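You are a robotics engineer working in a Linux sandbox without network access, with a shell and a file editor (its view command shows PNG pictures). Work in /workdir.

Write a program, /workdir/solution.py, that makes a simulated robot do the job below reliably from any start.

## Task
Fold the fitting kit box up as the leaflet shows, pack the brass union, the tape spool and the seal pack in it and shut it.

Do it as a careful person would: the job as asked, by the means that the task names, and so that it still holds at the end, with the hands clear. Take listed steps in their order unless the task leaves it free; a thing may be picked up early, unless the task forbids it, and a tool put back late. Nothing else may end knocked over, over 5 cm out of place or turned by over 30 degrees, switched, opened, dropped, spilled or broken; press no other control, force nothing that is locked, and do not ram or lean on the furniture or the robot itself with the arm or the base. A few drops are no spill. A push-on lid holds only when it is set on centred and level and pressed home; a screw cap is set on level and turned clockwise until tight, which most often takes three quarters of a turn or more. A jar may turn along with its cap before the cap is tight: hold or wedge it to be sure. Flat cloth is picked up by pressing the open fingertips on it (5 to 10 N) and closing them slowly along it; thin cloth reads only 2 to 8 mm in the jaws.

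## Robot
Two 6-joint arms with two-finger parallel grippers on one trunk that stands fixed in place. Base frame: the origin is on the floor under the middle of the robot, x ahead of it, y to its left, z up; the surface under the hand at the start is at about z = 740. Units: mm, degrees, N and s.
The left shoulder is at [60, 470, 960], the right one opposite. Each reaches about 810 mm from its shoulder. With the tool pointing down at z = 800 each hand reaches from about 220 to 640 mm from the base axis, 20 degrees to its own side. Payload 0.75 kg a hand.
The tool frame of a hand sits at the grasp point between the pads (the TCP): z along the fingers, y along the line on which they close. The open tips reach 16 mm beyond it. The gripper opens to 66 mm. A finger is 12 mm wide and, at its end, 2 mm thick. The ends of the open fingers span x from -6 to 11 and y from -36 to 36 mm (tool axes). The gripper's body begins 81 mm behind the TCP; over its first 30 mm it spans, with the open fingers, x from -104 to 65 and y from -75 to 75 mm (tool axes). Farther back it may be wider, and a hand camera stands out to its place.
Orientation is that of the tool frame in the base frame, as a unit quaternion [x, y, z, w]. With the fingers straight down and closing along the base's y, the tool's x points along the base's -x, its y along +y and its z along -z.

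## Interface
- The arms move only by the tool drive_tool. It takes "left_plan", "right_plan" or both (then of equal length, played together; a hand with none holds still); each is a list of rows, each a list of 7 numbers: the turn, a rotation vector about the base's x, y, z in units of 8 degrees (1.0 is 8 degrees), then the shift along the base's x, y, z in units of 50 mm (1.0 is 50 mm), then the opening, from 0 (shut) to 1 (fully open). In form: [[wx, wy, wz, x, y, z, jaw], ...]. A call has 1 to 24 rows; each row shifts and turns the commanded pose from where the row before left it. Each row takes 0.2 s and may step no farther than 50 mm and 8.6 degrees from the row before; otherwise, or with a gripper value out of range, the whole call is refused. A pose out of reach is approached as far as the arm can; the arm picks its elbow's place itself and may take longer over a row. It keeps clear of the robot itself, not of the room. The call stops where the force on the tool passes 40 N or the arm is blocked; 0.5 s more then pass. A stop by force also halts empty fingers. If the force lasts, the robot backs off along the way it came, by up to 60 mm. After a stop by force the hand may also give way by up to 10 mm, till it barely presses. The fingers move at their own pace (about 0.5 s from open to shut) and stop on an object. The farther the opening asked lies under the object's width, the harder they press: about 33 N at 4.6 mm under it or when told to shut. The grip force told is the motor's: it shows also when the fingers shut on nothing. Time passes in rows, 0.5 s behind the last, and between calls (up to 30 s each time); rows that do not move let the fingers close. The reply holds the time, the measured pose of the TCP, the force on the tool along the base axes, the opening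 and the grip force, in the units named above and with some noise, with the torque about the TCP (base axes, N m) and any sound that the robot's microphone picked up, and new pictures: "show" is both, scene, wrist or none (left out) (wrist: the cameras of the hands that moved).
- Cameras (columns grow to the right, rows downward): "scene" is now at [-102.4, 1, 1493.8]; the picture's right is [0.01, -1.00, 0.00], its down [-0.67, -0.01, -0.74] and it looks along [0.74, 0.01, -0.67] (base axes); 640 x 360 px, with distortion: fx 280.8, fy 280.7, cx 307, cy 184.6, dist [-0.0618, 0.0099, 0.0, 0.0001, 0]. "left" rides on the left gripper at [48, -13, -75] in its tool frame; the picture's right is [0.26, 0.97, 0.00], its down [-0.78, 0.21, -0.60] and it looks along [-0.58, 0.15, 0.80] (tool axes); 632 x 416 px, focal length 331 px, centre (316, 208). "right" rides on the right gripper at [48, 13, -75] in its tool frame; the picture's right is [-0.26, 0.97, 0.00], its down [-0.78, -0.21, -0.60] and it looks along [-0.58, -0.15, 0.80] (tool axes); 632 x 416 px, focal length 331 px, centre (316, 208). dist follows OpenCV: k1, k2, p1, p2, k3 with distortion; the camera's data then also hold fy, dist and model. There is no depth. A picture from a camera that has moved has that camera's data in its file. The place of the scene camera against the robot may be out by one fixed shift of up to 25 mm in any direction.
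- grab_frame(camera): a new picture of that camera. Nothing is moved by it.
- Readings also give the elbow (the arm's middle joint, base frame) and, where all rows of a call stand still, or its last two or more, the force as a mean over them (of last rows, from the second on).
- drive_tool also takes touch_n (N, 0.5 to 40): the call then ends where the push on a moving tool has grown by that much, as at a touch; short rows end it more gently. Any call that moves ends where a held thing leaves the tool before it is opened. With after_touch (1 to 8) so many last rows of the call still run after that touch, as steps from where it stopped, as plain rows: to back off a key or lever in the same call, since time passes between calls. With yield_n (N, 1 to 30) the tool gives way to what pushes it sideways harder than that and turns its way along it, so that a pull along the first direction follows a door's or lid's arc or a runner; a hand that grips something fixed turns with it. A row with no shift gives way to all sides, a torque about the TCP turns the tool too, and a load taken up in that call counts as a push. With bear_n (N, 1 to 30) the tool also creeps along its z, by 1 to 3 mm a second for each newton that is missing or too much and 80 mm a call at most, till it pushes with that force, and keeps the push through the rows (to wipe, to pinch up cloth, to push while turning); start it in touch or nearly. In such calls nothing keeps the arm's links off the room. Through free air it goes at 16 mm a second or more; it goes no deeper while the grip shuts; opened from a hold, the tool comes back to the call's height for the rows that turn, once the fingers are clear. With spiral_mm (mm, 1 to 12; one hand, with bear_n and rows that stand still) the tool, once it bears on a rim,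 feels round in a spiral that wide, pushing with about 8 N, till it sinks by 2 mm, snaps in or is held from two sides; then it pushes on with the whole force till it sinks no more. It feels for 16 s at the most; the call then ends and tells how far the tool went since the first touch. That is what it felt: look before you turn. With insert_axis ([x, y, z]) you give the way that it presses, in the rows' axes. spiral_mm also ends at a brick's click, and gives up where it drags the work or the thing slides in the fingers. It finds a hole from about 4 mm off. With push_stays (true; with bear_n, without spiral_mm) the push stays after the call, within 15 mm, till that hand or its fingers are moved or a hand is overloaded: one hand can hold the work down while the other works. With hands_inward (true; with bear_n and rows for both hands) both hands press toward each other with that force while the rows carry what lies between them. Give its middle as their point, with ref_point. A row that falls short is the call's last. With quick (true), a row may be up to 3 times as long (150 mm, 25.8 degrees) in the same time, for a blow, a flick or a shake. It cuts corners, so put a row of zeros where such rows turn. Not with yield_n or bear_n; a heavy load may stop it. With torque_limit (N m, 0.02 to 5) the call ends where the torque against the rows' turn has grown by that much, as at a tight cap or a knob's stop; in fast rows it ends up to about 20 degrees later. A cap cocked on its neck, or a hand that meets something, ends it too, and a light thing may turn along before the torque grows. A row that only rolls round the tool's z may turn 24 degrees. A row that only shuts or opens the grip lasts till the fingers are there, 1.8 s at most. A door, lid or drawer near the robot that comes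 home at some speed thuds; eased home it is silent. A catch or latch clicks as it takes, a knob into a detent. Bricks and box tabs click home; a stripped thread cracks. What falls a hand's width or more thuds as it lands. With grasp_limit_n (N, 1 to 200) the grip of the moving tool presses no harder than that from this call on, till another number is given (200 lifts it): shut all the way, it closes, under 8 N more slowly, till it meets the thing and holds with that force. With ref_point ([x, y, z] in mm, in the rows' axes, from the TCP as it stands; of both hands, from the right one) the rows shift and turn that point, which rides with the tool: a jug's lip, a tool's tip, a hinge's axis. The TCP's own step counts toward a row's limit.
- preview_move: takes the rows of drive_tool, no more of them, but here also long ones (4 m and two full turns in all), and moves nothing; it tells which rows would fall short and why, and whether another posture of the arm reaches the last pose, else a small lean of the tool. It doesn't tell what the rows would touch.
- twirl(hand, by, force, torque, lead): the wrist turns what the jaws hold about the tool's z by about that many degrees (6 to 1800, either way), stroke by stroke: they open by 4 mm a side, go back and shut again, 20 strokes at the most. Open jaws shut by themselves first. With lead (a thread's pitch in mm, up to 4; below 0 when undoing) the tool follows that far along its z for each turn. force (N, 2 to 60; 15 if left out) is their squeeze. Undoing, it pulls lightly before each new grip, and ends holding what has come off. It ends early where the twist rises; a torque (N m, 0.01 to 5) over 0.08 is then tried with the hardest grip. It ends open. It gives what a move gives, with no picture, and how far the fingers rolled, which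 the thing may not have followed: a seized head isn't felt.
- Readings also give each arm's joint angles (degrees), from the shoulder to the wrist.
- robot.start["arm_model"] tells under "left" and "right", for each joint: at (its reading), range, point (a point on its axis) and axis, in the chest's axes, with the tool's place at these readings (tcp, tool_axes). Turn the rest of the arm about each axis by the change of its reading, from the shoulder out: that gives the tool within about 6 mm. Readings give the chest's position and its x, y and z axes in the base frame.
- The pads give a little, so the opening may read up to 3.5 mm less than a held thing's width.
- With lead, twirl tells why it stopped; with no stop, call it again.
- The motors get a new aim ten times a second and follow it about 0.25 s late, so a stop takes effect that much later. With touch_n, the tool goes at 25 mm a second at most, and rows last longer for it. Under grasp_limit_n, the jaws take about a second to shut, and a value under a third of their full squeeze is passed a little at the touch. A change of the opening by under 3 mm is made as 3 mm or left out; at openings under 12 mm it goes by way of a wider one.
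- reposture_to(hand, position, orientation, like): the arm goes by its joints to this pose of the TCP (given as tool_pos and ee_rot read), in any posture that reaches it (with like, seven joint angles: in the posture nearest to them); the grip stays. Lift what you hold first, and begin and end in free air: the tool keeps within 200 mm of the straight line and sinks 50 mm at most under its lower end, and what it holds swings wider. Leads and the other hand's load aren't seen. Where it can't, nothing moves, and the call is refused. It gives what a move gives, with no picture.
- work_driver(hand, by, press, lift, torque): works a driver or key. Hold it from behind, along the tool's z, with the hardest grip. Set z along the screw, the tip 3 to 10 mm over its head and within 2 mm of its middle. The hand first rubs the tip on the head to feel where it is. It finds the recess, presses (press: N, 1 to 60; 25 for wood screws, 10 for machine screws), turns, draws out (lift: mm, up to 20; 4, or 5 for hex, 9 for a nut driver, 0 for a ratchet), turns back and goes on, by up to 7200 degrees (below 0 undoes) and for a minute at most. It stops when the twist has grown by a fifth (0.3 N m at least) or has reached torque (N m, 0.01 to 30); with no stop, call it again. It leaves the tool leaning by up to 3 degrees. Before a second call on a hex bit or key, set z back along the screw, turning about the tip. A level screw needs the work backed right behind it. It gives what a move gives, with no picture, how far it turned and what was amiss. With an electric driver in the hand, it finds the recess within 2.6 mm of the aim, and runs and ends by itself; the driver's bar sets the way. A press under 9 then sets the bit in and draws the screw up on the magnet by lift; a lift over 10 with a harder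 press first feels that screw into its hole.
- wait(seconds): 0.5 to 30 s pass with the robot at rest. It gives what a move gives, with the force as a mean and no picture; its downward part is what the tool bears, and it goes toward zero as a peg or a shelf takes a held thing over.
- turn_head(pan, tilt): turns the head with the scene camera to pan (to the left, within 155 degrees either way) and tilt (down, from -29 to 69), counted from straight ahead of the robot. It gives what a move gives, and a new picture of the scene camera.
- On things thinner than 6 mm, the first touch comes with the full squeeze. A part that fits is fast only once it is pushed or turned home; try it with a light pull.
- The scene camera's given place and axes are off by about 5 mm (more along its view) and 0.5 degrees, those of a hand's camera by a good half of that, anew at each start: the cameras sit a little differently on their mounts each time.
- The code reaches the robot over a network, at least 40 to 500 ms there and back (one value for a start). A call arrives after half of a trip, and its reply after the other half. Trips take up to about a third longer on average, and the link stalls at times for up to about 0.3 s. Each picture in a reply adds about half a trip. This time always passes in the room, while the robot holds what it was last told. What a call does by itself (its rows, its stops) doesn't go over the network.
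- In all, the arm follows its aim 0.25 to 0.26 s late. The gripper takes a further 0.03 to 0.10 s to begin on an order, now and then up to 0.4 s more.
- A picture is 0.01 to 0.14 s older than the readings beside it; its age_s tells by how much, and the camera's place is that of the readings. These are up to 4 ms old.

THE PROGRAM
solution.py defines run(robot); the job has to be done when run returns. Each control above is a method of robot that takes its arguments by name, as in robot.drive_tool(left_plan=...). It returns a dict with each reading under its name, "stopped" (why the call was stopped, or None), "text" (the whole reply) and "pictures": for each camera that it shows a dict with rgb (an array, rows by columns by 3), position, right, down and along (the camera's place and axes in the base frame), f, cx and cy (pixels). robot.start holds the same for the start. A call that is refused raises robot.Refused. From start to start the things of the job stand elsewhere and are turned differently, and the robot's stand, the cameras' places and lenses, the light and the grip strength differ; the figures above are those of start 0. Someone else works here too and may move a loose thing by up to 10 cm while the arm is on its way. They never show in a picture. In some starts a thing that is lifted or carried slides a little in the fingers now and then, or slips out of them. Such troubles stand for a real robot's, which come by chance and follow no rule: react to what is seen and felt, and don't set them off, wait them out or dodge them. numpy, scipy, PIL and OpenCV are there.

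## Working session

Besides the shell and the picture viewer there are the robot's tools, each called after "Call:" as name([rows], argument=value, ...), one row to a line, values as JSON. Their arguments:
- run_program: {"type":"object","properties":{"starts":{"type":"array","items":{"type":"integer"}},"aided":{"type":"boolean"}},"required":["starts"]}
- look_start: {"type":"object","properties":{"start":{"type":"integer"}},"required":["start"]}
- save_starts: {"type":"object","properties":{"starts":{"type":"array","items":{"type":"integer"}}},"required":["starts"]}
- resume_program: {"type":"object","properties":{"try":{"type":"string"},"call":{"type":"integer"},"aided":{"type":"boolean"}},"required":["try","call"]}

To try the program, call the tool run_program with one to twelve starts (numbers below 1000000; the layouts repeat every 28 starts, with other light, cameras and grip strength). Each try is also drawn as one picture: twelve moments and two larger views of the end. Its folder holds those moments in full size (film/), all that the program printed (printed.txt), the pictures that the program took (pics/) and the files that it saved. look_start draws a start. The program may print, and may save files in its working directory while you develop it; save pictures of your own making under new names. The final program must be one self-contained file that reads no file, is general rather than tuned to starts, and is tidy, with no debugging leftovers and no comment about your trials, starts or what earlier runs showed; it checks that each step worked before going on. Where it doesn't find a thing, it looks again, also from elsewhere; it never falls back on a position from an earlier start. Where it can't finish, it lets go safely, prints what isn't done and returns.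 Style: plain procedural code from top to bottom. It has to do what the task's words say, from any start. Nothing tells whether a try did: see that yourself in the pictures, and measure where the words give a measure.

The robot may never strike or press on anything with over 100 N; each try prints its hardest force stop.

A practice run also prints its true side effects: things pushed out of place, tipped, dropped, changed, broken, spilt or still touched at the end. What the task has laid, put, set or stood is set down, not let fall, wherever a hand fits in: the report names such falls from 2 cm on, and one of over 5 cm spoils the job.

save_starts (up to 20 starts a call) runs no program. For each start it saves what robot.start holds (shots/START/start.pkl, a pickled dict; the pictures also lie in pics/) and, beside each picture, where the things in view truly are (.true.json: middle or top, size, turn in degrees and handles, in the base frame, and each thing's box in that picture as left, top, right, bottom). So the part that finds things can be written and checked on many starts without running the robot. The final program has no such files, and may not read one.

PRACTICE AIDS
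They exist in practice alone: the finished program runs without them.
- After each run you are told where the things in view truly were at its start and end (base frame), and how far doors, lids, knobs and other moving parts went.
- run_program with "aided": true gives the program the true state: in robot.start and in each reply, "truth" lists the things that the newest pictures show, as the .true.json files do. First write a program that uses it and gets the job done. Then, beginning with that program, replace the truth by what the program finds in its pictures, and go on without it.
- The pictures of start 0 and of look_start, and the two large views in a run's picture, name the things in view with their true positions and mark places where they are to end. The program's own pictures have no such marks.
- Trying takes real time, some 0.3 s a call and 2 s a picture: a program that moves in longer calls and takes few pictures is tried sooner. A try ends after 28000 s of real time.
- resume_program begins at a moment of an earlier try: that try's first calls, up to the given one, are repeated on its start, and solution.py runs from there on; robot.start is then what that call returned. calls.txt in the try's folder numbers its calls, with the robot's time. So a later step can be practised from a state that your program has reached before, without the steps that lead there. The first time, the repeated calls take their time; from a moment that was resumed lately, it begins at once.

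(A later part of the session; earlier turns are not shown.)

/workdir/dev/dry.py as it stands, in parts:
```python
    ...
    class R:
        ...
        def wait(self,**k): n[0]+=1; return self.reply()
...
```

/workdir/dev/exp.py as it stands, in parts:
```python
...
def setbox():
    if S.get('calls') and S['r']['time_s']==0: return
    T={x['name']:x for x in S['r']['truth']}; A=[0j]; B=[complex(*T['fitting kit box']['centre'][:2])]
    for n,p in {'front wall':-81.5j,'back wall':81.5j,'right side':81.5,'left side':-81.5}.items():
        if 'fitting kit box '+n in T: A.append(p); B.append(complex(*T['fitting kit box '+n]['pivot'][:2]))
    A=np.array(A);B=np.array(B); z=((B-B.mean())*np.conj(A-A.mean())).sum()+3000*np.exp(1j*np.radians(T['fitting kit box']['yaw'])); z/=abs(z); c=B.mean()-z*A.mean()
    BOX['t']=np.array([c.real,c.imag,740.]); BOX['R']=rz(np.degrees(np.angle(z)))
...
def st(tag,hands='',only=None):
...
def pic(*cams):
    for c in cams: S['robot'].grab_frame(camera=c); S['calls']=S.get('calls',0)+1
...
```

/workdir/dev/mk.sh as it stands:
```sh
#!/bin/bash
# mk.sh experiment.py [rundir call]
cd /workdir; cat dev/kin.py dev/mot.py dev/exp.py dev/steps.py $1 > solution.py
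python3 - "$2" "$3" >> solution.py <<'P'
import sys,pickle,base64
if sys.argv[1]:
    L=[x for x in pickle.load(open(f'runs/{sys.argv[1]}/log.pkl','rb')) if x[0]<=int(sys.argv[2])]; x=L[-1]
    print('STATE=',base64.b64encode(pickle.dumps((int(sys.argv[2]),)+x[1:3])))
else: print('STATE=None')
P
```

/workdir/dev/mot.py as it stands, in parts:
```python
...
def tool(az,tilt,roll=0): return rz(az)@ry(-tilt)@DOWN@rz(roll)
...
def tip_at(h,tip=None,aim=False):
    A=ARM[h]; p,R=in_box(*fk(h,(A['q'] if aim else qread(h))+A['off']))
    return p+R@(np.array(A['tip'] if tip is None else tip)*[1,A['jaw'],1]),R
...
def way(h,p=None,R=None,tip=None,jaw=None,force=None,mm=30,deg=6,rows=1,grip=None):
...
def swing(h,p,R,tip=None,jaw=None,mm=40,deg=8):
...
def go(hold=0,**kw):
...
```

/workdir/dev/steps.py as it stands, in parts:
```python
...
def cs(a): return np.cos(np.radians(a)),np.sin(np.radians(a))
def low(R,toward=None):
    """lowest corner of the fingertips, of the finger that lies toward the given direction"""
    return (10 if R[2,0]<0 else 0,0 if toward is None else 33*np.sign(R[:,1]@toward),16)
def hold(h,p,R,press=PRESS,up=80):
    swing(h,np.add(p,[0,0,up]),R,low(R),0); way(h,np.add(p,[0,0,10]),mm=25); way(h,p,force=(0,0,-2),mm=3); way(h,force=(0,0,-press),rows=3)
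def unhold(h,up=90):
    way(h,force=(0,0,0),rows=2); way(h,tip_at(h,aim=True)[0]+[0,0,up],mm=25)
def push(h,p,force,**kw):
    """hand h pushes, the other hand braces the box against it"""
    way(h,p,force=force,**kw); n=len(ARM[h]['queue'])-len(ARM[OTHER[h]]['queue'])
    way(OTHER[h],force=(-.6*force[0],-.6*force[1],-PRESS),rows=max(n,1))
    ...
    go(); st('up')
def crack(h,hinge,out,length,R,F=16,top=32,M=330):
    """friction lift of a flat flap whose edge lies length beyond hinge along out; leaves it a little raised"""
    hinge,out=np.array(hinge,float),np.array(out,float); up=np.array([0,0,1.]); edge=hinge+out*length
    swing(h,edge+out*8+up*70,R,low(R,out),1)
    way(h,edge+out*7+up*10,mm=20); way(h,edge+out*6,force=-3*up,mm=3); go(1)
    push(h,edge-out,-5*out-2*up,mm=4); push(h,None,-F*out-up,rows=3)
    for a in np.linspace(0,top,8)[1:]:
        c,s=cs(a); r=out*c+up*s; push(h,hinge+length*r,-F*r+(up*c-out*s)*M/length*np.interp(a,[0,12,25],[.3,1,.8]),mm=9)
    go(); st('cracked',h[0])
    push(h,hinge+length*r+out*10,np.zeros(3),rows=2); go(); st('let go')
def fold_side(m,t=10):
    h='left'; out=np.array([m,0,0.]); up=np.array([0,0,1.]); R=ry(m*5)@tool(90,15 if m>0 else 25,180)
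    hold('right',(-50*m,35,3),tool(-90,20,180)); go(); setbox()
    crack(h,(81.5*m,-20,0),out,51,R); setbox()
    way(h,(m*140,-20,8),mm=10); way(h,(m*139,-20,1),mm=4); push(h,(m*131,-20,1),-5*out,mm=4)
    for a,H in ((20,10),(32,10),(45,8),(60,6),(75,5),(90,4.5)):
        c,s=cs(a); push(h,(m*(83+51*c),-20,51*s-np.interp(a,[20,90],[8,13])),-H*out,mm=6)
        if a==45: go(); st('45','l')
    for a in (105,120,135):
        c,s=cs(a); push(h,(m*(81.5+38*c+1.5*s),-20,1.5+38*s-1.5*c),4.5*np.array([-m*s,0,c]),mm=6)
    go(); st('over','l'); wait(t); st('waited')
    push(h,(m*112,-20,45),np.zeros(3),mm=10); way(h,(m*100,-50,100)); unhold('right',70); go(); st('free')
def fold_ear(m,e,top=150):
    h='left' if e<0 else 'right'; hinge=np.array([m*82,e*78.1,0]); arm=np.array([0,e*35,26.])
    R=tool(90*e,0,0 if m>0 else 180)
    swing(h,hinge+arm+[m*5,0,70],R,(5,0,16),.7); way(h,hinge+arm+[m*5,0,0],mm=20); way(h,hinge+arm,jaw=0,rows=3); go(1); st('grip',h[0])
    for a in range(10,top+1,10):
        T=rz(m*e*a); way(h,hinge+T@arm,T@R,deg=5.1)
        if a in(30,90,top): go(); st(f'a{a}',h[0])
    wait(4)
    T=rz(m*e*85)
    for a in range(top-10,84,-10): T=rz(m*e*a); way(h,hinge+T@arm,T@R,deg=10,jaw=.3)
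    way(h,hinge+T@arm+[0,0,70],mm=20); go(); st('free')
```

Call:
resume_program(try="020_start13", call=3, aided=true)

```text
start 13: the program ran to its end; ended at 152 s after 37 calls; force stops 0; side effects: kit box is still touched; picture: runs/023_start13/film.png
truly, at the start (base frame, mm): fitting kit box middle [434.0, 18.0, 741.0], turned -168.0 degrees; brass union middle [547.0, 306.0, 752.0], turned -64.0 degrees; fitting kit box inside top [435.0, 16.0, 743.0], turned -168.0 degrees; tape spool middle [466.0, 386.0, 749.0], turned 74.0 degrees; seal pack middle [347.0, -353.0, 751.0], turned 55.0 degrees; fitting kit box right back ear middle [351.0, -109.0, 741.0], turned to 0.0 degrees (shut 90.0, open 0.0); fitting kit box right front ear middle [308.0, 101.0, 741.0], turned to -0.0 degrees (shut 90.0, open 0.0); fitting kit box right lid wing middle [383.0, -210.0, 741.0], turned to 0.0 degrees (shut 90.0, open 0.0); fitting kit box inner wall middle [401.0, 179.0, 741.0], turned to -0.0 degrees (shut 90.0, open 0.0); fitting kit box wall top middle [407.0, 151.0, 741.0], turned to -0.0 degrees (shut 90.0, open 0.0); fitting kit box right side middle [329.0, -4.0, 741.0], turned to -0.0 degrees (shut 90.0, open 0.0); fitting kit box front wall middle [412.0, 123.0, 741.0], turned to -0.0 degrees (shut 90.0, open 0.0); fitting kit box back wall middle [456.0, -87.0, 741.0], turned to -0.0 degrees (shut 90.0, open 0.0); fitting kit box lid middle [477.0, -187.0, 741.0], turned to 0.0 degrees (shut 90.0, open 0.0); fitting kit box left front ear middle [517.0, 145.0, 741.0], turned to -0.0 degrees (shut 90.0, open 0.0); fitting kit box lid flap middle [497.0, -283.0, 741.0], turned to 0.0 degrees (shut 90.0, open 0.0)
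truly, at the end (base frame, mm): fitting kit box middle [407.0, 38.0, 741.0], turned -173.0 degrees; brass union middle [547.0, 306.0, 752.0], turned -64.0 degrees; fitting kit box inside top [408.0, 37.0, 743.0], turned -173.0 degrees; tape spool middle [466.0, 386.0, 749.0], turned 74.0 degrees; seal pack middle [347.0, -353.0, 751.0], turned 55.0 degrees; fitting kit box back wall middle [420.0, -68.0, 742.0], turned to 0.4 degrees (shut 90.0, open 0.0); fitting kit box left front ear middle [457.0, 126.0, 773.0], turned to 84.8 degrees (shut 90.0, open 0.0); fitting kit box left back ear middle [508.0, -57.0, 766.0], turned to -0.3 degrees (shut 90.0, open 0.0); fitting kit box right back ear middle [314.0, -80.0, 742.0], turned to 0.4 degrees (shut 90.0, open 0.0); fitting kit box left side middle [495.0, 49.0, 766.0], turned to 75.9 degrees (shut 90.0, open 0.0); fitting kit box front wall middle [395.0, 145.0, 742.0], turned to 0.2 degrees (shut 90.0, open 0.0); fitting kit box lid middle [433.0, -169.0, 742.0], turned to -0.4 degrees (shut 90.0, open 0.0); fitting kit box wall top middle [391.0, 174.0, 742.0], turned to 0.7 degrees (shut 90.0, open 0.0); fitting kit box right side middle [301.0, 26.0, 742.0], turned to 0.2 degrees (shut 90.0, open 0.0); fitting kit box inner wall middle [388.0, 202.0, 742.0], turned to -0.0 degrees (shut 90.0, open 0.0); fitting kit box right lid wing middle [337.0, -184.0, 742.0], turned to 0.1 degrees (shut 90.0, open 0.0)
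truly, parts that move: fitting kit box right back ear turns from 90 (shut) to 0 (open) degrees: 0 at the start, 0 to 0.4 on the way, 0.4 at the end; fitting kit box right front ear turns from 90 (shut) to 0 (open) degrees: -0 at the start, -0 to -0 on the way, -0 at the end; fitting kit box right lid wing turns from 90 (shut) to 0 (open) degrees: 0 at the start, 0 to 0.1 on the way, 0.1 at the end; fitting kit box inner wall turns from 90 (shut) to 0 (open) degrees: -0 at the start, -0 to -0 on the way, -0 at the end; fitting kit box wall top turns from 90 (shut) to 0 (open) degrees: -0 at the start, -0 to 1.1 on the way, 0.7 at the end; fitting kit box right side turns from 90 (shut) to 0 (open) degrees: -0 at the start, -0 to 13.5 on the way, 0.2 at the end; fitting kit box front wall turns from 90 (shut) to 0 (open) degrees: -0 at the start, -0.1 to 0.5 on the way, 0.2 at the end; fitting kit box back wall turns from 90 (shut) to 0 (open) degrees: -0 at the start, -0 to 0.4 on the way, 0.4 at the end
#10 cracked l:[125.4 -28.7 12.3] e[1 -9 -15] r[-2 -0 -0] F[17 -2 -7] g66 box[-4 -4 1] -2 t0 rs=14 wt=1
#11 let go box[-4 -4 1] -2 t0 rs=0
#12 45 l:[ 94.5 -27.1 26.2] e[-25 -7 -0] r[1 1 2] F[1 -1 -5] g66
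#13 over l:[ 47.3 -26.7 23. ] e[-8 -7 -6] r[-0 0 0] F[6 -8 2] g66
#14 waited
#15 free
#19 cracked l:[-125.8 -27.8 16.9] e[-1 -8 -10] r[-1 -1 0] F[-27 6 -2] g66 box[3 -2 1] 1 t0 ls=19
#20 let go box[3 -2 1] 1 t0 ls=4
#21 45 l:[-123.6 -24.5 22.1] e[-4 -4 -4] r[-0 -0 1] F[-20 7 -5] g66 box[2 -2 1] 2 t0 ls=29
#22 over l:[-55.7 -20.7 27.6] e[-0 -1 -2] r[-0 0 -0] F[-10 7 -0] g66 box[2 -2 1] 2 t0 ls=134
#23 waited box[2 -2 1] 2 t0
#24 free box[2 -2 1] 2 t0 ls=79
#26 grip l:[ 83.4 -113. 22.4] e[1 0 -4] r[-0 0 -0] F[5 -6 2] g0
#27 a30 l:[ 65.4 -108.9 23.4] e[1 -1 -3] r[-0 0 0] F[5 -7 2] g0
#28 a90 l:[ 45.8 -78.9 23.4] e[-1 -1 -3] r[-0 0 -0] F[5 -8 2] g0
#29 a150 l:[ 63.2 -48.9 22.9] e[-1 -1 -3] r[-0 0 -0] F[4 -9 2] g0
#31 free box[-2 -2 1] 0 t0
#33 grip l:[ -82.7 -113.5 25.5] e[-1 -0 -1] r[-0 0 -0] F[-8 6 1] g2 lfe=-1 ls=89
#34 a30 l:[ -64.5 -109.3 25.7] e[0 -1 -0] r[-0 0 -1] F[-7 7 0] g2 lfe=29 ls=90
#35 a90 l:[-46.3 -78.3 25.6] e[1 -0 -0] r[-0 -0 -0] F[10 -11 6] g2 lfe=90
#36 a150 l:[-63.7 -48.5 26.3] e[1 -1 0] r[-0 0 -1] F[7 -11 7] g2 lfe=146 ls=87
#38 free lfe=85 ls=76
```

```bash
cd /workdir; python3 - <<'E'
s=open('dev/steps.py').read()
a=s.index('def crack'); b=s.index('def fold_side')
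s=s[:a]+'''def crack(h,hinge,out,length,R,F=14,top=28):
    """friction lift of a flat flap whose edge lies length beyond hinge along out; leaves it a little raised"""
    hinge,out=np.array(hinge,float),np.array(out,float); up=np.array([0,0,1.]); edge=hinge+out*length
    swing(h,edge+out*8+up*70,R,low(R,out),1)
    way(h,edge+out*7+up*10,mm=20); way(h,edge+out*6,force=-3*up,mm=3); go(1)
    push(h,edge-out,-5*out-2*up,mm=4); push(h,None,-F*out-up,rows=3)
    for a in np.arange(4,top+30,4):
        c,s=cs(a); r=out*c+up*s; push(h,hinge+length*r,-F*out+up*min(a,12)/4,mm=20)
        if a>=top:
            go(); st('cracked',h[0])
            if tip_at(h)[0][2]>length*cs(top-2)[1]: break
    push(h,tip_at(h)[0]+out*(10+length*(1-c)),np.zeros(3),rows=2); go(); st('let go')
'''+s[b:]
s=s.replace('def fold_ear(m,e,top=150)','def fold_ear(m,e,top=145)').replace("for a in range(10,top+1,10):","for a in np.linspace(0,top,19)[1:]:").replace("deg=5.1)\n        if a in(30,90,top): go(); st(f'a{a}',h[0])\n    wait(4)","deg=8.5)\n    go(); st('bent',h[0]); wait(2)")
s+='''def fold_front():
    h='left'; R=lambda t:tool(90,t,90); fw=np.array([0,1.,0]); up=np.array([0,0,1.])
    crack(h,(0,-81.5,0),-fw,106.9,R(10),F=9,top=44); setbox()
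    tip=(5,33*np.sign(R(0)[1,1]),16)
    way(h,(0,-215,60),R(35),tip=tip,jaw=0); way(h,(0,-195,10),R(50)); way(h,(0,-170,10),mm=15)
    for a in range(20,91,10):
        c,s=cs(a); push(h,(0,-83-88*c,1.5+88*s),2.5*(fw*s+up*c),mm=20)
    go(); st('upright','l')
    push(h,None,2.5*fw,jaw=.85,rows=2)
    for t in range(10,91,10):
        c,s=cs(t); push(h,(0,-81.5+40*s-1.5*c,52.5+40*c+1.5*s),6*(fw*c-up*s),R=R(50-t/9),mm=8)
        if t in (40,90): go(); st(f't{t}','l')
    pic('scene','left')
    for f in range(10,91,10):
        c,s=cs(f); t=np.interp(f,[0,30,60,90],[40,25,12,0]); y=-74.7+33*c+1.5*s
        way(h,(0,y,52.5-33*s+1.5*c),R(t),force=-6*up*c,jaw=(y+83)/cs(t)[0]/66,mm=6)
        if f in (30,60,80,90): go(1); st(f'f{f}','l')
    way(h,jaw=0.05); go(2); st('pinched','l')
    way(h,jaw=.4); way(h,(0,-70,110)); go(); st('free'); pic('scene','left')
'''
open('dev/steps.py','w').write(s)
E
cat > dev/e10.py <<'E'
def main():
    setbox()
    swing('right',(0,120,120),tool(-90,20,180)); swing('left',(0,-120,120),tool(90,15,180)); go()
    fold_side(1,10)
    swing('left',(-60,-80,110),tool(90,25,180)); swing('right',(0,70,90),tool(-90,20,180)); go()
    fold_side(-1,10)
    hold('right',(0,110,3),tool(-90,20,180)); go(); setbox()
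    fold_ear(1,-1); setbox(); fold_ear(-1,-1)
    unhold('right',110); hold('left',(0,-110,3),tool(90,20,180),up=110); go(); setbox()
    fold_ear(1,1); setbox(); fold_ear(-1,1); pic('scene')
    unhold('left',110); hold('right',(0,10,3),tool(-90,20,180),up=110); go(); setbox(); st('held')
    fold_front()
E
dev/mk.sh dev/e10.py 020_start13 3; python3 dev/dry.py
```

```text
call 19 hands 17@13 low 54 platform 77 reach 545 q1 52 q4 35
call 21 hands 18@0 low 54 platform 77 reach 543 q1 50 q4 35
Traceback (most recent call last):
  File "/workdir/dev/dry.py", line 48, in <module>
    if __name__=='__main__': main(int(sys.argv[1]) if len(sys.argv)>1 else 13)
                             ~~~~^^^^^^^^^^^^^^^^^^^^^^^^^^^^^^^^^^^^^^^^^^^^^
  File "/workdir/dev/dry.py", line 46, in main
    with contextlib.redirect_stdout(io.StringIO() if quiet else sys.stdout): G['run'](R())
                                                                             ~~~~~~~~^^^^^
  File "solution.py", line 146, in run
    try: main()
         ~~~~^^
  File "solution.py", line 239, in main
    fold_front()
    ~~~~~~~~~~^^
  File "solution.py", line 213, in fold_front
    way(h,(0,-215,60),R(35),tip=tip,jaw=0); way(h,(0,-195,10),R(50)); way(h,(0,-170,10),mm=15)
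    ~~~^^^^^^^^^^^^^^^^^^^^^^^^^^^^^^^^^^^
  File "solution.py", line 75, in way
    if q is None or (q<LIM[:,0]).any() or (q>LIM[:,1]).any() or abs(q-A['off']-A['q']).max()>60: raise ValueError(f'{h} out of reach {p0+(p-p0)*t} {q} {A["q"]}')
                                                                                                 ^^^^^^^^^^^^^^^^^^^^^^^^^^^^^^^^^^^^^^^^^^^^^^^^^^^^^^^^^^^^^^^^
ValueError: left out of reach [   2.  -182.4   70.3] [ 25.9  20.4 116.8  38.2  38.6 174.5] [  29.6   20.3  113.9   28.7   39.6 -168.9]
```

```bash
cd /workdir; sed -i 's/R=lambda t:tool(90,t,90)/R=lambda t:tool(90,t,-90)/' dev/steps.py; dev/mk.sh dev/e10.py 020_start13 3; python3 dev/dry.py
```

```text
dry ok 57 callscall 19 hands 17@13 low 54 platform 77 reach 545 q1 52 q4 35
call 21 hands 18@0 low 54 platform 77 reach 543 q1 50 q4 35
call 50 hands 24@2 low 54 platform 128 reach 523 q1 51 q4 34
call 51 hands 5@2 low 54 platform 128 reach 523 q1 51 q4 38
call 52 hands 3@1 low 54 platform 128 reach 523 q1 51 q4 43
call 53 hands 4@0 low 54 platform 128 reach 523 q1 51 q4 43
call 54 hands 3@0 low 54 platform 128 reach 523 q1 51 q4 43
call 55 hands 3@0 low 54 platform 128 reach 523 q1 51 q4 43
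```

```bash
cd /workdir; sed -i "s/hold('right',(0,10,3),tool(-90,20,180),up=110)/hold('right',(0,30,3),tool(-90,27,180),up=110)/" dev/e10.py; dev/mk.sh dev/e10.py 020_start13 3; python3 dev/dry.py
```

```text
dry ok 57 callscall 19 hands 17@13 low 54 platform 77 reach 545 q1 52 q4 35
call 21 hands 18@0 low 54 platform 77 reach 543 q1 50 q4 35
call 52 hands 18@1 low 49 platform 127 reach 488 q1 46 q4 34
call 53 hands 13@0 low 49 platform 127 reach 496 q1 46 q4 34
call 54 hands 10@0 low 49 platform 127 reach 498 q1 46 q4 34
call 55 hands 21@0 low 49 platform 127 reach 503 q1 46 q4 34
```

Call:
resume_program(try="020_start13", call=3, aided=true)

```text
start 13: the program crashed; ended at 149 s after 37 calls; force stops 0; side effects: kit box front is still touched; picture: runs/024_start13/film.png
truly, at the start (base frame, mm): fitting kit box middle [434.0, 18.0, 741.0], turned -168.0 degrees; brass union middle [547.0, 306.0, 752.0], turned -64.0 degrees; fitting kit box inside top [435.0, 16.0, 743.0], turned -168.0 degrees; tape spool middle [466.0, 386.0, 749.0], turned 74.0 degrees; seal pack middle [347.0, -353.0, 751.0], turned 55.0 degrees; fitting kit box right back ear middle [351.0, -109.0, 741.0], turned to 0.0 degrees (shut 90.0, open 0.0); fitting kit box right front ear middle [308.0, 101.0, 741.0], turned to -0.0 degrees (shut 90.0, open 0.0); fitting kit box right lid wing middle [383.0, -210.0, 741.0], turned to 0.0 degrees (shut 90.0, open 0.0); fitting kit box inner wall middle [401.0, 179.0, 741.0], turned to -0.0 degrees (shut 90.0, open 0.0); fitting kit box wall top middle [407.0, 151.0, 741.0], turned to -0.0 degrees (shut 90.0, open 0.0); fitting kit box right side middle [329.0, -4.0, 741.0], turned to -0.0 degrees (shut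 90.0, open 0.0); fitting kit box front wall middle [412.0, 123.0, 741.0], turned to -0.0 degrees (shut 90.0, open 0.0); fitting kit box back wall middle [456.0, -87.0, 741.0], turned to -0.0 degrees (shut 90.0, open 0.0); fitting kit box lid middle [477.0, -187.0, 741.0], turned to 0.0 degrees (shut 90.0, open 0.0); fitting kit box left front ear middle [517.0, 145.0, 741.0], turned to -0.0 degrees (shut 90.0, open 0.0); fitting kit box lid flap middle [497.0, -283.0, 741.0], turned to 0.0 degrees (shut 90.0, open 0.0)
truly, at the end (base frame, mm): fitting kit box middle [407.0, 30.0, 741.0], turned -173.0 degrees; brass union middle [547.0, 306.0, 752.0], turned -64.0 degrees; fitting kit box inside top [407.0, 29.0, 743.0], turned -173.0 degrees; tape spool middle [466.0, 386.0, 749.0], turned 74.0 degrees; seal pack middle [347.0, -353.0, 751.0], turned 55.0 degrees; fitting kit box front wall middle [394.0, 137.0, 741.0], turned to -0.1 degrees (shut 90.0, open 0.0); fitting kit box wall top middle [390.0, 165.0, 741.0], turned to 1.0 degrees (shut 90.0, open 0.0); fitting kit box inner wall middle [387.0, 194.0, 742.0], turned to -0.0 degrees (shut 90.0, open 0.0); fitting kit box right front ear middle [340.0, 106.0, 772.0], turned to 81.2 degrees (shut 90.0, open 0.0); fitting kit box left front ear middle [454.0, 120.0, 772.0], turned to 79.9 degrees (shut 90.0, open 0.0); fitting kit box right back ear middle [359.0, -59.0, 772.0], turned to 81.1 degrees (shut 90.0, open 0.0); fitting kit box back wall middle [419.0, -76.0, 742.0], turned to -0.0 degrees (shut 90.0, open 0.0); fitting kit box right side middle [321.0, 20.0, 767.0], turned to 79.7 degrees (shut 90.0, open 0.0); fitting kit box left side middle [492.0, 41.0, 767.0], turned to 79.5 degrees (shut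 90.0, open 0.0); fitting kit box left back ear middle [505.0, -65.0, 766.0], turned to -1.2 degrees (shut 90.0, open 0.0); fitting kit box lid middle [432.0, -177.0, 741.0], turned to 0.0 degrees (shut 90.0, open 0.0)
truly, parts that move: fitting kit box right back ear turns from 90 (shut) to 0 (open) degrees: 0 at the start, -3.7 to 144.8 on the way, 81.1 at the end; fitting kit box right front ear turns from 90 (shut) to 0 (open) degrees: -0 at the start, -3.7 to 145.1 on the way, 81.2 at the end; fitting kit box right lid wing turns from 90 (shut) to 0 (open) degrees: 0 at the start, 0 to 0.1 on the way, 0.1 at the end; fitting kit box inner wall turns from 90 (shut) to 0 (open) degrees: -0 at the start, -0 to -0 on the way, -0 at the end; fitting kit box wall top turns from 90 (shut) to 0 (open) degrees: -0 at the start, -0 to 1.1 on the way, 1 at the end; fitting kit box right side turns from 90 (shut) to 0 (open) degrees: -0 at the start, -0 to 136.4 on the way, 79.7 at the end; fitting kit box front wall turns from 90 (shut) to 0 (open) degrees: -0 at the start, -0.1 to 0.1 on the way, -0.1 at the end; fitting kit box back wall turns from 90 (shut) to 0 (open) degrees: -0 at the start, -0.3 to 0.3 on the way, -0 at the end
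#10 cracked l:[126.8 -21.3 20.5] e[0 -1 -3] r[-0 0 -0] F[16 -4 -5] g66 rs=23 wt=1
#11 cracked l:[124.8 -21.2 25.1] e[0 -1 -2] r[-0 0 -0] F[17 -6 -4] g66 rs=29
#12 let go rs=9
#13 45 l:[124.1 -20.5 19.4] e[5 -1 -7] r[-0 0 -1] F[11 -1 -5] g66 rs=32
#14 over l:[ 56.3 -18.4 28. ] e[1 2 -1] r[0 0 0] F[9 -7 6] g66 rs=135
#15 waited rs=136 rfe=-4 rbe=-4
#16 free rfe=-1 rs=81 rbe=-1
#20 cracked l:[-126.3 -21.4 22.9] e[0 -1 -1] r[-0 -1 -0] F[-21 5 -4] g66 ls=26
#21 let go ls=7
#22 45 l:[-121.2 -22.1 25.2] e[-2 -2 -1] r[0 -0 0] F[-18 8 -3] g66 ls=37
#23 over l:[-56.7 -20. 28.2] e[-1 -0 -1] r[0 0 -0] F[-11 8 -1] g66 box[-0 -2 1] 1 t0 ls=135
#24 waited box[-0 -2 1] 1 t0 lfe=-1 lbe=-1
#25 free box[-0 -2 1] 1 t0 ls=80
#27 grip l:[ 82.3 -112.9 23.6] e[0 0 -2] r[-0 0 -0] F[4 -6 3] g2 rfe=-0 rs=89
#28 bent l:[ 61.8 -48.1 24.3] e[-0 1 -2] r[0 0 -0] F[3 -6 1] g2 rfe=145
#30 free rfe=81 rs=80
#31 grip l:[ -82.3 -112.4 25.2] e[-0 1 -1] r[-0 0 -0] F[-11 9 1] g2 lfe=-1 ls=90
#32 bent l:[-61.1 -50.2 25.7] e[1 -1 -0] r[-0 0 -1] F[10 -13 3] g2 lfe=142 ls=89
#34 free lfe=80 ls=80
#37 grip r:[ 80.8 114.2 23.1] e[-1 1 -3] r[-0 0 1] F[7 7 3] g2 rbe=1 rs=89
#38 bent r:[61.1 51.8 22.6] e[-1 2 -3] r[0 -0 0] F[7 9 2] g2 rbe=145
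#40 free rbe=81 rs=80
Traceback (most recent call last):
  File "solution.py", line 146, in run
    try: main()
         ~~~~^^
  File "solution.py", line 237, in main
    fold_ear(1,1); setbox(); fold_ear(-1,1); pic('scene')
                             ~~~~~~~~^^^^^^
  File "solution.py", line 202, in fold_ear
    swing(h,hinge+arm+[m*5,0,70],R,(5,0,16),.7); way(h,hinge+arm+[m*5,0,0],mm=20); way(h,hinge+arm,jaw=0,rows=3); go(1); st('grip',h[0])
    ~~~~~^^^^^^^^^^^^^^^^^^^^^^^^^^^^^^^^^^^^^^
  File "solution.py", line 82, in swing
    if q1 is None: raise ValueError(f'{h} out of reach {p}')
                   ^^^^^^^^^^^^^^^^^^^^^^^^^^^^^^^^^^^^^^^^^
ValueError: right out of reach [-87.  113.1  96. ]
```

```bash
cd /workdir; cat > dev/e11.py <<'E'
def main():
    way('left',(25,-85,3),force=(3,3,-20),mm=6); way('left',force=(0,0,-18),rows=2); go(); st('shift','l'); setbox()
    fold_ear(-1,1); pic('scene')
    unhold('left',110); hold('right',(0,30,3),tool(-90,27,180),up=110); go(); setbox(); st('held')
    fold_front()
E
dev/mk.sh dev/e11.py 024_start13 40; tail -3 runs/024_start13/calls.txt
```

```text
38 142.3 s drive_tool
39 145.1 s wait
40 149.1 s drive_tool
```

Call:
resume_program(try="024_start13", call=40, aided=true)

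```text
start 13: the program crashed; ended at 151 s after 1 calls; force stops 1, the hardest at 42 N; side effects: kit box front is still touched; picture: runs/025_start13/film.png
truly, at the start (base frame, mm): fitting kit box middle [434.0, 18.0, 741.0], turned -168.0 degrees; brass union middle [547.0, 306.0, 752.0], turned -64.0 degrees; fitting kit box inside top [435.0, 16.0, 743.0], turned -168.0 degrees; tape spool middle [466.0, 386.0, 749.0], turned 74.0 degrees; seal pack middle [347.0, -353.0, 751.0], turned 55.0 degrees; fitting kit box right back ear middle [351.0, -109.0, 741.0], turned to 0.0 degrees (shut 90.0, open 0.0); fitting kit box right front ear middle [308.0, 101.0, 741.0], turned to -0.0 degrees (shut 90.0, open 0.0); fitting kit box right lid wing middle [383.0, -210.0, 741.0], turned to 0.0 degrees (shut 90.0, open 0.0); fitting kit box inner wall middle [401.0, 179.0, 741.0], turned to -0.0 degrees (shut 90.0, open 0.0); fitting kit box wall top middle [407.0, 151.0, 741.0], turned to -0.0 degrees (shut 90.0, open 0.0); fitting kit box right side middle [329.0, -4.0, 741.0], turned to -0.0 degrees (shut 90.0, open 0.0); fitting kit box front wall middle [412.0, 123.0, 741.0], turned to -0.0 degrees (shut 90.0, open 0.0); fitting kit box back wall middle [456.0, -87.0, 741.0], turned to -0.0 degrees (shut 90.0, open 0.0); fitting kit box lid middle [477.0, -187.0, 741.0], turned to 0.0 degrees (shut 90.0, open 0.0); fitting kit box left front ear middle [517.0, 145.0, 741.0], turned to -0.0 degrees (shut 90.0, open 0.0); fitting kit box lid flap middle [497.0, -283.0, 741.0], turned to 0.0 degrees (shut 90.0, open 0.0)
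truly, at the end (base frame, mm): fitting kit box middle [407.0, 30.0, 742.0], turned -173.0 degrees; brass union middle [547.0, 306.0, 752.0], turned -64.0 degrees; fitting kit box inside top [407.0, 28.0, 743.0], turned -173.0 degrees; tape spool middle [466.0, 386.0, 749.0], turned 74.0 degrees; seal pack middle [347.0, -353.0, 751.0], turned 55.0 degrees; fitting kit box front wall middle [394.0, 136.0, 741.0], turned to 0.0 degrees (shut 90.0, open 0.0); fitting kit box wall top middle [391.0, 165.0, 742.0], turned to 1.4 degrees (shut 90.0, open 0.0); fitting kit box inner wall middle [387.0, 193.0, 742.0], turned to 0.0 degrees (shut 90.0, open 0.0); fitting kit box right front ear middle [340.0, 105.0, 772.0], turned to 81.2 degrees (shut 90.0, open 0.0); fitting kit box left front ear middle [454.0, 119.0, 772.0], turned to 79.9 degrees (shut 90.0, open 0.0); fitting kit box right back ear middle [359.0, -59.0, 772.0], turned to 81.1 degrees (shut 90.0, open 0.0); fitting kit box back wall middle [420.0, -77.0, 742.0], turned to -0.1 degrees (shut 90.0, open 0.0); fitting kit box right side middle [321.0, 20.0, 767.0], turned to 79.7 degrees (shut 90.0, open 0.0); fitting kit box left side middle [492.0, 40.0, 767.0], turned to 79.5 degrees (shut 90.0, open 0.0); fitting kit box left back ear middle [506.0, -66.0, 767.0], turned to -1.2 degrees (shut 90.0, open 0.0); fitting kit box lid middle [432.0, -178.0, 741.0], turned to 0.0 degrees (shut 90.0, open 0.0)
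truly, parts that move: fitting kit box right back ear turns from 90 (shut) to 0 (open) degrees: 0 at the start, -3.7 to 144.8 on the way, 81.1 at the end; fitting kit box right front ear turns from 90 (shut) to 0 (open) degrees: -0 at the start, -3.7 to 145.1 on the way, 81.2 at the end; fitting kit box right lid wing turns from 90 (shut) to 0 (open) degrees: 0 at the start, 0 to 0.1 on the way, 0.1 at the end; fitting kit box inner wall turns from 90 (shut) to 0 (open) degrees: -0 at the start, -0 to -0 on the way, 0 at the end; fitting kit box wall top turns from 90 (shut) to 0 (open) degrees: -0 at the start, -0 to 1.4 on the way, 1.4 at the end; fitting kit box right side turns from 90 (shut) to 0 (open) degrees: -0 at the start, -0 to 136.4 on the way, 79.7 at the end; fitting kit box front wall turns from 90 (shut) to 0 (open) degrees: -0 at the start, -0.1 to 0.1 on the way, 0 at the end; fitting kit box back wall turns from 90 (shut) to 0 (open) degrees: -0 at the start, -0.3 to 0.3 on the way, -0.1 at the end
STOP stopped in row 5 (left hand): the force on the tool passed its limit at 42 N (the readings are from after the stop); the commanded pose is now the measured one
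#41 shift l:[ 2.2 -108.4 3.9] e[0 0 0] r[0 0 0] F[1 1 1] g0 wt=1 rfe=81 lfe=80 rbe=81 rs=80 ls=80 lbe=-1
Traceback (most recent call last):
  File "solution.py", line 146, in run
    try: main()
         ~~~~^^
  File "solution.py", line 230, in main
    fold_ear(-1,1); pic('scene')
    ~~~~~~~~^^^^^^
  File "solution.py", line 202, in fold_ear
    swing(h,hinge+arm+[m*5,0,70],R,(5,0,16),.7); way(h,hinge+arm+[m*5,0,0],mm=20); way(h,hinge+arm,jaw=0,rows=3); go(1); st('grip',h[0])
    ~~~~~^^^^^^^^^^^^^^^^^^^^^^^^^^^^^^^^^^^^^^
  File "solution.py", line 82, in swing
    if q1 is None: raise ValueError(f'{h} out of reach {p}')
                   ^^^^^^^^^^^^^^^^^^^^^^^^^^^^^^^^^^^^^^^^^
ValueError: right out of reach [-87.  113.1  96. ]
```

```bash
cd /workdir; sed -i "s/way('left',(25,-85,3),force=(3,3,-20),mm=6)/way('left',force=(3,3,-14),rows=2); way('left',(25,-85,3),mm=6)/; s/force=(0,0,-18),rows=2/force=(0,0,-14),rows=2/" dev/e11.py; dev/mk.sh dev/e11.py 024_start13 40
```

```text
(no output)
```

Call:
resume_program(try="024_start13", call=40, aided=true)

```text
start 13: the program crashed; ended at 157 s after 2 calls; force stops 0; side effects: kit box front is still touched; kit box left back ear is still touched; picture: runs/026_start13/film.png
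truly, at the start (base frame, mm): fitting kit box middle [434.0, 18.0, 741.0], turned -168.0 degrees; brass union middle [547.0, 306.0, 752.0], turned -64.0 degrees; fitting kit box inside top [435.0, 16.0, 743.0], turned -168.0 degrees; tape spool middle [466.0, 386.0, 749.0], turned 74.0 degrees; seal pack middle [347.0, -353.0, 751.0], turned 55.0 degrees; fitting kit box right back ear middle [351.0, -109.0, 741.0], turned to 0.0 degrees (shut 90.0, open 0.0); fitting kit box right front ear middle [308.0, 101.0, 741.0], turned to -0.0 degrees (shut 90.0, open 0.0); fitting kit box right lid wing middle [383.0, -210.0, 741.0], turned to 0.0 degrees (shut 90.0, open 0.0); fitting kit box inner wall middle [401.0, 179.0, 741.0], turned to -0.0 degrees (shut 90.0, open 0.0); fitting kit box wall top middle [407.0, 151.0, 741.0], turned to -0.0 degrees (shut 90.0, open 0.0); fitting kit box right side middle [329.0, -4.0, 741.0], turned to -0.0 degrees (shut 90.0, open 0.0); fitting kit box front wall middle [412.0, 123.0, 741.0], turned to -0.0 degrees (shut 90.0, open 0.0); fitting kit box back wall middle [456.0, -87.0, 741.0], turned to -0.0 degrees (shut 90.0, open 0.0); fitting kit box lid middle [477.0, -187.0, 741.0], turned to 0.0 degrees (shut 90.0, open 0.0); fitting kit box left front ear middle [517.0, 145.0, 741.0], turned to -0.0 degrees (shut 90.0, open 0.0); fitting kit box lid flap middle [497.0, -283.0, 741.0], turned to 0.0 degrees (shut 90.0, open 0.0)
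truly, at the end (base frame, mm): fitting kit box middle [405.0, 13.0, 741.0], turned -172.0 degrees; fitting kit box inside top [405.0, 11.0, 743.0], turned -172.0 degrees; tape spool middle [466.0, 386.0, 749.0], turned 74.0 degrees; seal pack middle [347.0, -353.0, 751.0], turned 55.0 degrees; fitting kit box left back ear middle [500.0, -82.0, 767.0], turned to 0.2 degrees (shut 90.0, open 0.0); fitting kit box front wall middle [390.0, 119.0, 741.0], turned to -0.1 degrees (shut 90.0, open 0.0); fitting kit box wall top middle [387.0, 148.0, 741.0], turned to 1.0 degrees (shut 90.0, open 0.0); fitting kit box inner wall middle [383.0, 176.0, 742.0], turned to -0.0 degrees (shut 90.0, open 0.0); fitting kit box left front ear middle [446.0, 102.0, 767.0], turned to 79.8 degrees (shut 90.0, open 0.0); fitting kit box right front ear middle [337.0, 87.0, 772.0], turned to 81.1 degrees (shut 90.0, open 0.0); fitting kit box back wall middle [419.0, -94.0, 741.0], turned to 0.0 degrees (shut 90.0, open 0.0); fitting kit box left lid wing middle [529.0, -185.0, 742.0], turned to 0.1 degrees (shut 90.0, open 0.0); fitting kit box left side middle [486.0, 24.0, 767.0], turned to 90.1 degrees (shut 90.0, open 0.0); fitting kit box lid middle [433.0, -195.0, 742.0], turned to -0.0 degrees (shut 90.0, open 0.0); fitting kit box right back ear middle [358.0, -77.0, 772.0], turned to 81.0 degrees (shut 90.0, open 0.0); fitting kit box right side middle [320.0, 1.0, 767.0], turned to 79.7 degrees (shut 90.0, open 0.0)
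truly, parts that move: fitting kit box right back ear turns from 90 (shut) to 0 (open) degrees: 0 at the start, 0 to 81.1 on the way, 81 at the end; fitting kit box right front ear turns from 90 (shut) to 0 (open) degrees: -0 at the start, -0 to 81.2 on the way, 81.1 at the end; fitting kit box right lid wing turns from 90 (shut) to 0 (open) degrees: 0 at the start, 0 to 0.1 on the way, 0.1 at the end; fitting kit box inner wall turns from 90 (shut) to 0 (open) degrees: -0 at the start, -0 to -0 on the way, -0 at the end; fitting kit box wall top turns from 90 (shut) to 0 (open) degrees: -0 at the start, -0 to 1 on the way, 1 at the end; fitting kit box right side turns from 90 (shut) to 0 (open) degrees: -0 at the start, -0 to 79.7 on the way, 79.7 at the end; fitting kit box front wall turns from 90 (shut) to 0 (open) degrees: -0 at the start, -0.1 to -0 on the way, -0.1 at the end; fitting kit box back wall turns from 90 (shut) to 0 (open) degrees: -0 at the start, -0 to -0 on the way, 0 at the end
#41 shift l:[ 7.4 -93.8 3.2] e[-18 -9 0] r[0 1 2] F[2 -12 23] g0 box[4 17 2] 1 t0 wt=1 rfe=81 lfe=80 rbe=81 rs=80 ls=80 lbe=-1
#42 grip r:[-84. 115.7 25.1] e[-2 3 -1] r[-0 0 0] F[-19 -12 0] g2 lbe=0 ls=90
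Traceback (most recent call last):
  File "solution.py", line 146, in run
    try: main()
         ~~~~^^
  File "solution.py", line 230, in main
    fold_ear(-1,1); pic('scene')
    ~~~~~~~~^^^^^^
  File "solution.py", line 204, in fold_ear
    T=rz(m*e*a); way(h,hinge+T@arm,T@R,deg=8.5)
                 ~~~^^^^^^^^^^^^^^^^^^^^^^^^^^^
  File "solution.py", line 76, in way
    queue_row(h,q-A['off'],j,f0+(f-f0)*t,grip)
    ~~~~~~~~~^^^^^^^^^^^^^^^^^^^^^^^^^^^^^^^^^
  File "solution.py", line 61, in queue_row
    if (q<LIM[:,0]+1).any() or (q>LIM[:,1]-1).any(): raise ValueError(f'{h} joint limit {q}')
                                                     ^^^^^^^^^^^^^^^^^^^^^^^^^^^^^^^^^^^^^^^^
ValueError: right joint limit [46.5 69.7 26.1 -0.9 85.3 80.7]
```

```bash
cd /workdir; cat >> dev/steps.py <<'E'
def slide(h,p,press=14):
    """drag the pressed fingertip to p"""
    p=np.array(p,float)
    for _ in range(3):
        v=(p-tip_at(h)[0])*[1,1,0]; d=np.linalg.norm(v)
        if d<5: break
        way(h,force=v/d*6+[0,0,-press],rows=2); way(h,tip_at(h,aim=True)[0]+v,mm=8); go(); st('slid',h[0])
    way(h,np.r_[tip_at(h)[0][:2],p[2]],force=(0,0,-press),rows=2); go()
E
cat > dev/e11.py <<'E'
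def main():
    slide('left',(30,-85,3)); setbox()
    fold_ear(-1,1); pic('scene')
    unhold('left',110); hold('right',(0,30,3),tool(-90,27,180),up=110); go(); setbox(); st('held')
    fold_front()
E
dev/mk.sh dev/e11.py 024_start13 40
```

```text
(no output)
```

Call:
resume_program(try="024_start13", call=40, aided=true)

```text
start 13: the program ran to its end; ended at 208 s after 26 calls; force stops 1, the hardest at 44 N; side effects: none; picture: runs/027_start13/film.png
truly, at the start (base frame, mm): fitting kit box middle [434.0, 18.0, 741.0], turned -168.0 degrees; brass union middle [547.0, 306.0, 752.0], turned -64.0 degrees; fitting kit box inside top [435.0, 16.0, 743.0], turned -168.0 degrees; tape spool middle [466.0, 386.0, 749.0], turned 74.0 degrees; seal pack middle [347.0, -353.0, 751.0], turned 55.0 degrees; fitting kit box right back ear middle [351.0, -109.0, 741.0], turned to 0.0 degrees (shut 90.0, open 0.0); fitting kit box right front ear middle [308.0, 101.0, 741.0], turned to -0.0 degrees (shut 90.0, open 0.0); fitting kit box right lid wing middle [383.0, -210.0, 741.0], turned to 0.0 degrees (shut 90.0, open 0.0); fitting kit box inner wall middle [401.0, 179.0, 741.0], turned to -0.0 degrees (shut 90.0, open 0.0); fitting kit box wall top middle [407.0, 151.0, 741.0], turned to -0.0 degrees (shut 90.0, open 0.0); fitting kit box right side middle [329.0, -4.0, 741.0], turned to -0.0 degrees (shut 90.0, open 0.0); fitting kit box front wall middle [412.0, 123.0, 741.0], turned to -0.0 degrees (shut 90.0, open 0.0); fitting kit box back wall middle [456.0, -87.0, 741.0], turned to -0.0 degrees (shut 90.0, open 0.0); fitting kit box lid middle [477.0, -187.0, 741.0], turned to 0.0 degrees (shut 90.0, open 0.0); fitting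 kit box left front ear middle [517.0, 145.0, 741.0], turned to -0.0 degrees (shut 90.0, open 0.0); fitting kit box lid flap middle [497.0, -283.0, 741.0], turned to 0.0 degrees (shut 90.0, open 0.0)
truly, at the end (base frame, mm): fitting kit box middle [386.0, -2.0, 741.0], turned -169.0 degrees; brass union middle [547.0, 306.0, 752.0], turned -64.0 degrees; fitting kit box inside top [386.0, -4.0, 743.0], turned -169.0 degrees; tape spool middle [466.0, 386.0, 749.0], turned 74.0 degrees; seal pack middle [347.0, -353.0, 751.0], turned 55.0 degrees; fitting kit box inner wall middle [367.0, 97.0, 810.0], turned to 46.4 degrees (shut 90.0, open 0.0); fitting kit box back wall middle [406.0, -108.0, 741.0], turned to -0.0 degrees (shut 90.0, open 0.0); fitting kit box right back ear middle [345.0, -95.0, 771.0], turned to 80.5 degrees (shut 90.0, open 0.0); fitting kit box left back ear middle [459.0, -73.0, 771.0], turned to 80.0 degrees (shut 90.0, open 0.0); fitting kit box right side middle [302.0, -18.0, 767.0], turned to 81.2 degrees (shut 90.0, open 0.0); fitting kit box left side middle [470.0, 14.0, 767.0], turned to 80.4 degrees (shut 90.0, open 0.0); fitting kit box front wall middle [368.0, 93.0, 762.0], turned to 52.1 degrees (shut 90.0, open 0.0); fitting kit box left front ear middle [427.0, 90.0, 771.0], turned to 80.1 degrees (shut 90.0, open 0.0); fitting kit box right front ear middle [315.0, 68.0, 771.0], turned to 81.4 degrees (shut 90.0, open 0.0); fitting kit box lid middle [425.0, -208.0, 741.0], turned to 0.0 degrees (shut 90.0, open 0.0); fitting kit box right lid wing middle [331.0, -229.0, 742.0], turned to 0.1 degrees (shut 90.0, open 0.0)
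truly, parts that move: fitting kit box right back ear turns from 90 (shut) to 0 (open) degrees: 0 at the start, 0 to 81.1 on the way, 80.5 at the end; fitting kit box right front ear turns from 90 (shut) to 0 (open) degrees: -0 at the start, -0 to 107.4 on the way, 81.4 at the end; fitting kit box right lid wing turns from 90 (shut) to 0 (open) degrees: 0 at the start, 0 to 0.1 on the way, 0.1 at the end; fitting kit box inner wall turns from 90 (shut) to 0 (open) degrees: -0 at the start, -0.1 to 88.9 on the way, 46.4 at the end; fitting kit box wall top turns from 90 (shut) to 0 (open) degrees: -0 at the start, -0 to 35.9 on the way, 23.5 at the end; fitting kit box right side turns from 90 (shut) to 0 (open) degrees: -0 at the start, -0 to 83.1 on the way, 81.2 at the end; fitting kit box front wall turns from 90 (shut) to 0 (open) degrees: -0 at the start, -0.1 to 93.2 on the way, 52.1 at the end; fitting kit box back wall turns from 90 (shut) to 0 (open) degrees: -0 at the start, -0.1 to 0.2 on the way, -0 at the end
#41 slid l:[ 16.1 -89.7 3.3] e[-13 -5 0] r[0 0 1] F[-3 -11 21] g0 box[12 21 2] 1 t0 wt=1 rfe=81 lfe=80 rbe=81 rs=80 ls=80 lbe=-1
#42 slid l:[ 40. -80.5 3.6] e[-4 -1 1] r[0 0 0] F[-10 0 13] g0 box[29 29 2] 3 t0
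#43 slid l:[ 39.8 -80.6 3.2] e[6 3 0] r[0 -0 -1] F[15 -5 24] g0 box[29 29 2] 3 t0
#45 grip r:[-84.2 115.4 27.5] e[-2 2 2] r[-0 0 1] F[-13 -7 1] g2 ls=89
#46 bent r:[-60.9 47. 27.4] e[1 -2 1] r[-0 1 1] F[13 8 4] g2 lbe=144 ls=90
#48 free lbe=80 ls=80
#50 held
#52 cracked l:[ 0.7 -146.6 78.8] e[1 12 5] r[2 1 0] F[-2 -4 -6] g66 iw=11 wt=22 fw=35
#53 let go iw=-0 wt=7 fw=11
#54 upright l:[ 1.7 -82.2 87.5] e[2 1 -2] r[0 -0 0] F[5 -7 2] g0 iw=6 wt=16 fw=82 lfe=87 rfe=88 rs=78 ls=77
#55 t40 l:[ 5. -53.6 82.4] e[5 3 -2] r[0 -0 -1] F[3 -8 6] g56 wt=28 iw=13 fw=93 rfe=105 lfe=104
#56 t90 l:[ 3. -39.1 57.8] e[3 2 4] r[1 -0 -1] F[8 -14 17] g57 wt=36 iw=52 lfe=108 rfe=107 rs=80 ls=80
STOP stopped in row 4 (left hand): the force on the tool passed its limit at 44 N (the readings are from after the stop); the commanded pose is now the measured one
#59 f30 l:[ 1.3 -43.1 55.2] e[0 0 0] r[0 0 0] F[0 -5 9] g46 wt=30 iw=64 fw=92 lfe=106 rs=81 ls=81
STOP stopped in row 1 (left hand): the held thing left the tool; the commanded pose is now the measured one
#60 f60 l:[ -1.2 -47.6 52.8] e[0 0 0] r[0 0 0] F[-0 -1 2] g39 box[-3 6 1] -1 t0 wt=32 iw=63
#61 f80 l:[ -3.7 -49.4 54.7] e[-4 18 34] r[4 2 0] F[8 -14 30] g23 box[-6 11 1] 0 t0 wt=28 iw=70 lfe=105 rs=82 ls=83
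#62 f90 l:[ -3.6 -53.2 53.9] e[-4 20 34] r[4 2 0] F[7 -11 27] g22 box[-6 11 1] 0 t0 wt=20 iw=83 lfe=103
#63 pinched l:[ -3.7 -57. 53.2] e[-4 16 34] r[4 1 0] F[7 -12 28] g21 box[-6 11 1] 0 t0 wt=17 iw=89 fw=92 lfe=101 ls=83
#64 free box[-2 4 1] 1 t0 iw=46 wt=24 rs=81 ls=80 fw=52 lfe=80
```

```bash
cd /workdir; ls runs/027_start13/pics; cat dev/mont.py; python3 dev/mont.py tmp/a.png 2 $(ls runs/027_start13/pics/*.png | tail -4)
```

```text
072_scene.json
072_scene.png
082_scene.json
082_scene.png
083_left.json
083_left.png
090_scene.json
090_scene.png
091_left.json
091_left.png
import sys,cv2,numpy as np,os
out=sys.argv[1]; cols=int(sys.argv[2]); fs=sys.argv[3:]
ims=[]
for f in fs:
    im=cv2.imread(f)
    if 'left' in os.path.basename(f) or 'right' in os.path.basename(f): im=im[::-1,::-1].copy()
    c=np.zeros((416,640,3),np.uint8)
    s=min(640/im.shape[1],416/im.shape[0])
    if s<1: im=cv2.resize(im,None,fx=s,fy=s,interpolation=cv2.INTER_AREA)
    c[:im.shape[0],:im.shape[1]]=im[:416,:640]
    cv2.putText(c,os.path.basename(f)[:-4],(4,16),0,.55,(0,0,255),2); ims.append(c)
while len(ims)%cols: ims.append(ims[0]*0)
cv2.imwrite(out,np.vstack([np.hstack(ims[i:i+cols]) for i in range(0,len(ims),cols)]))
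```

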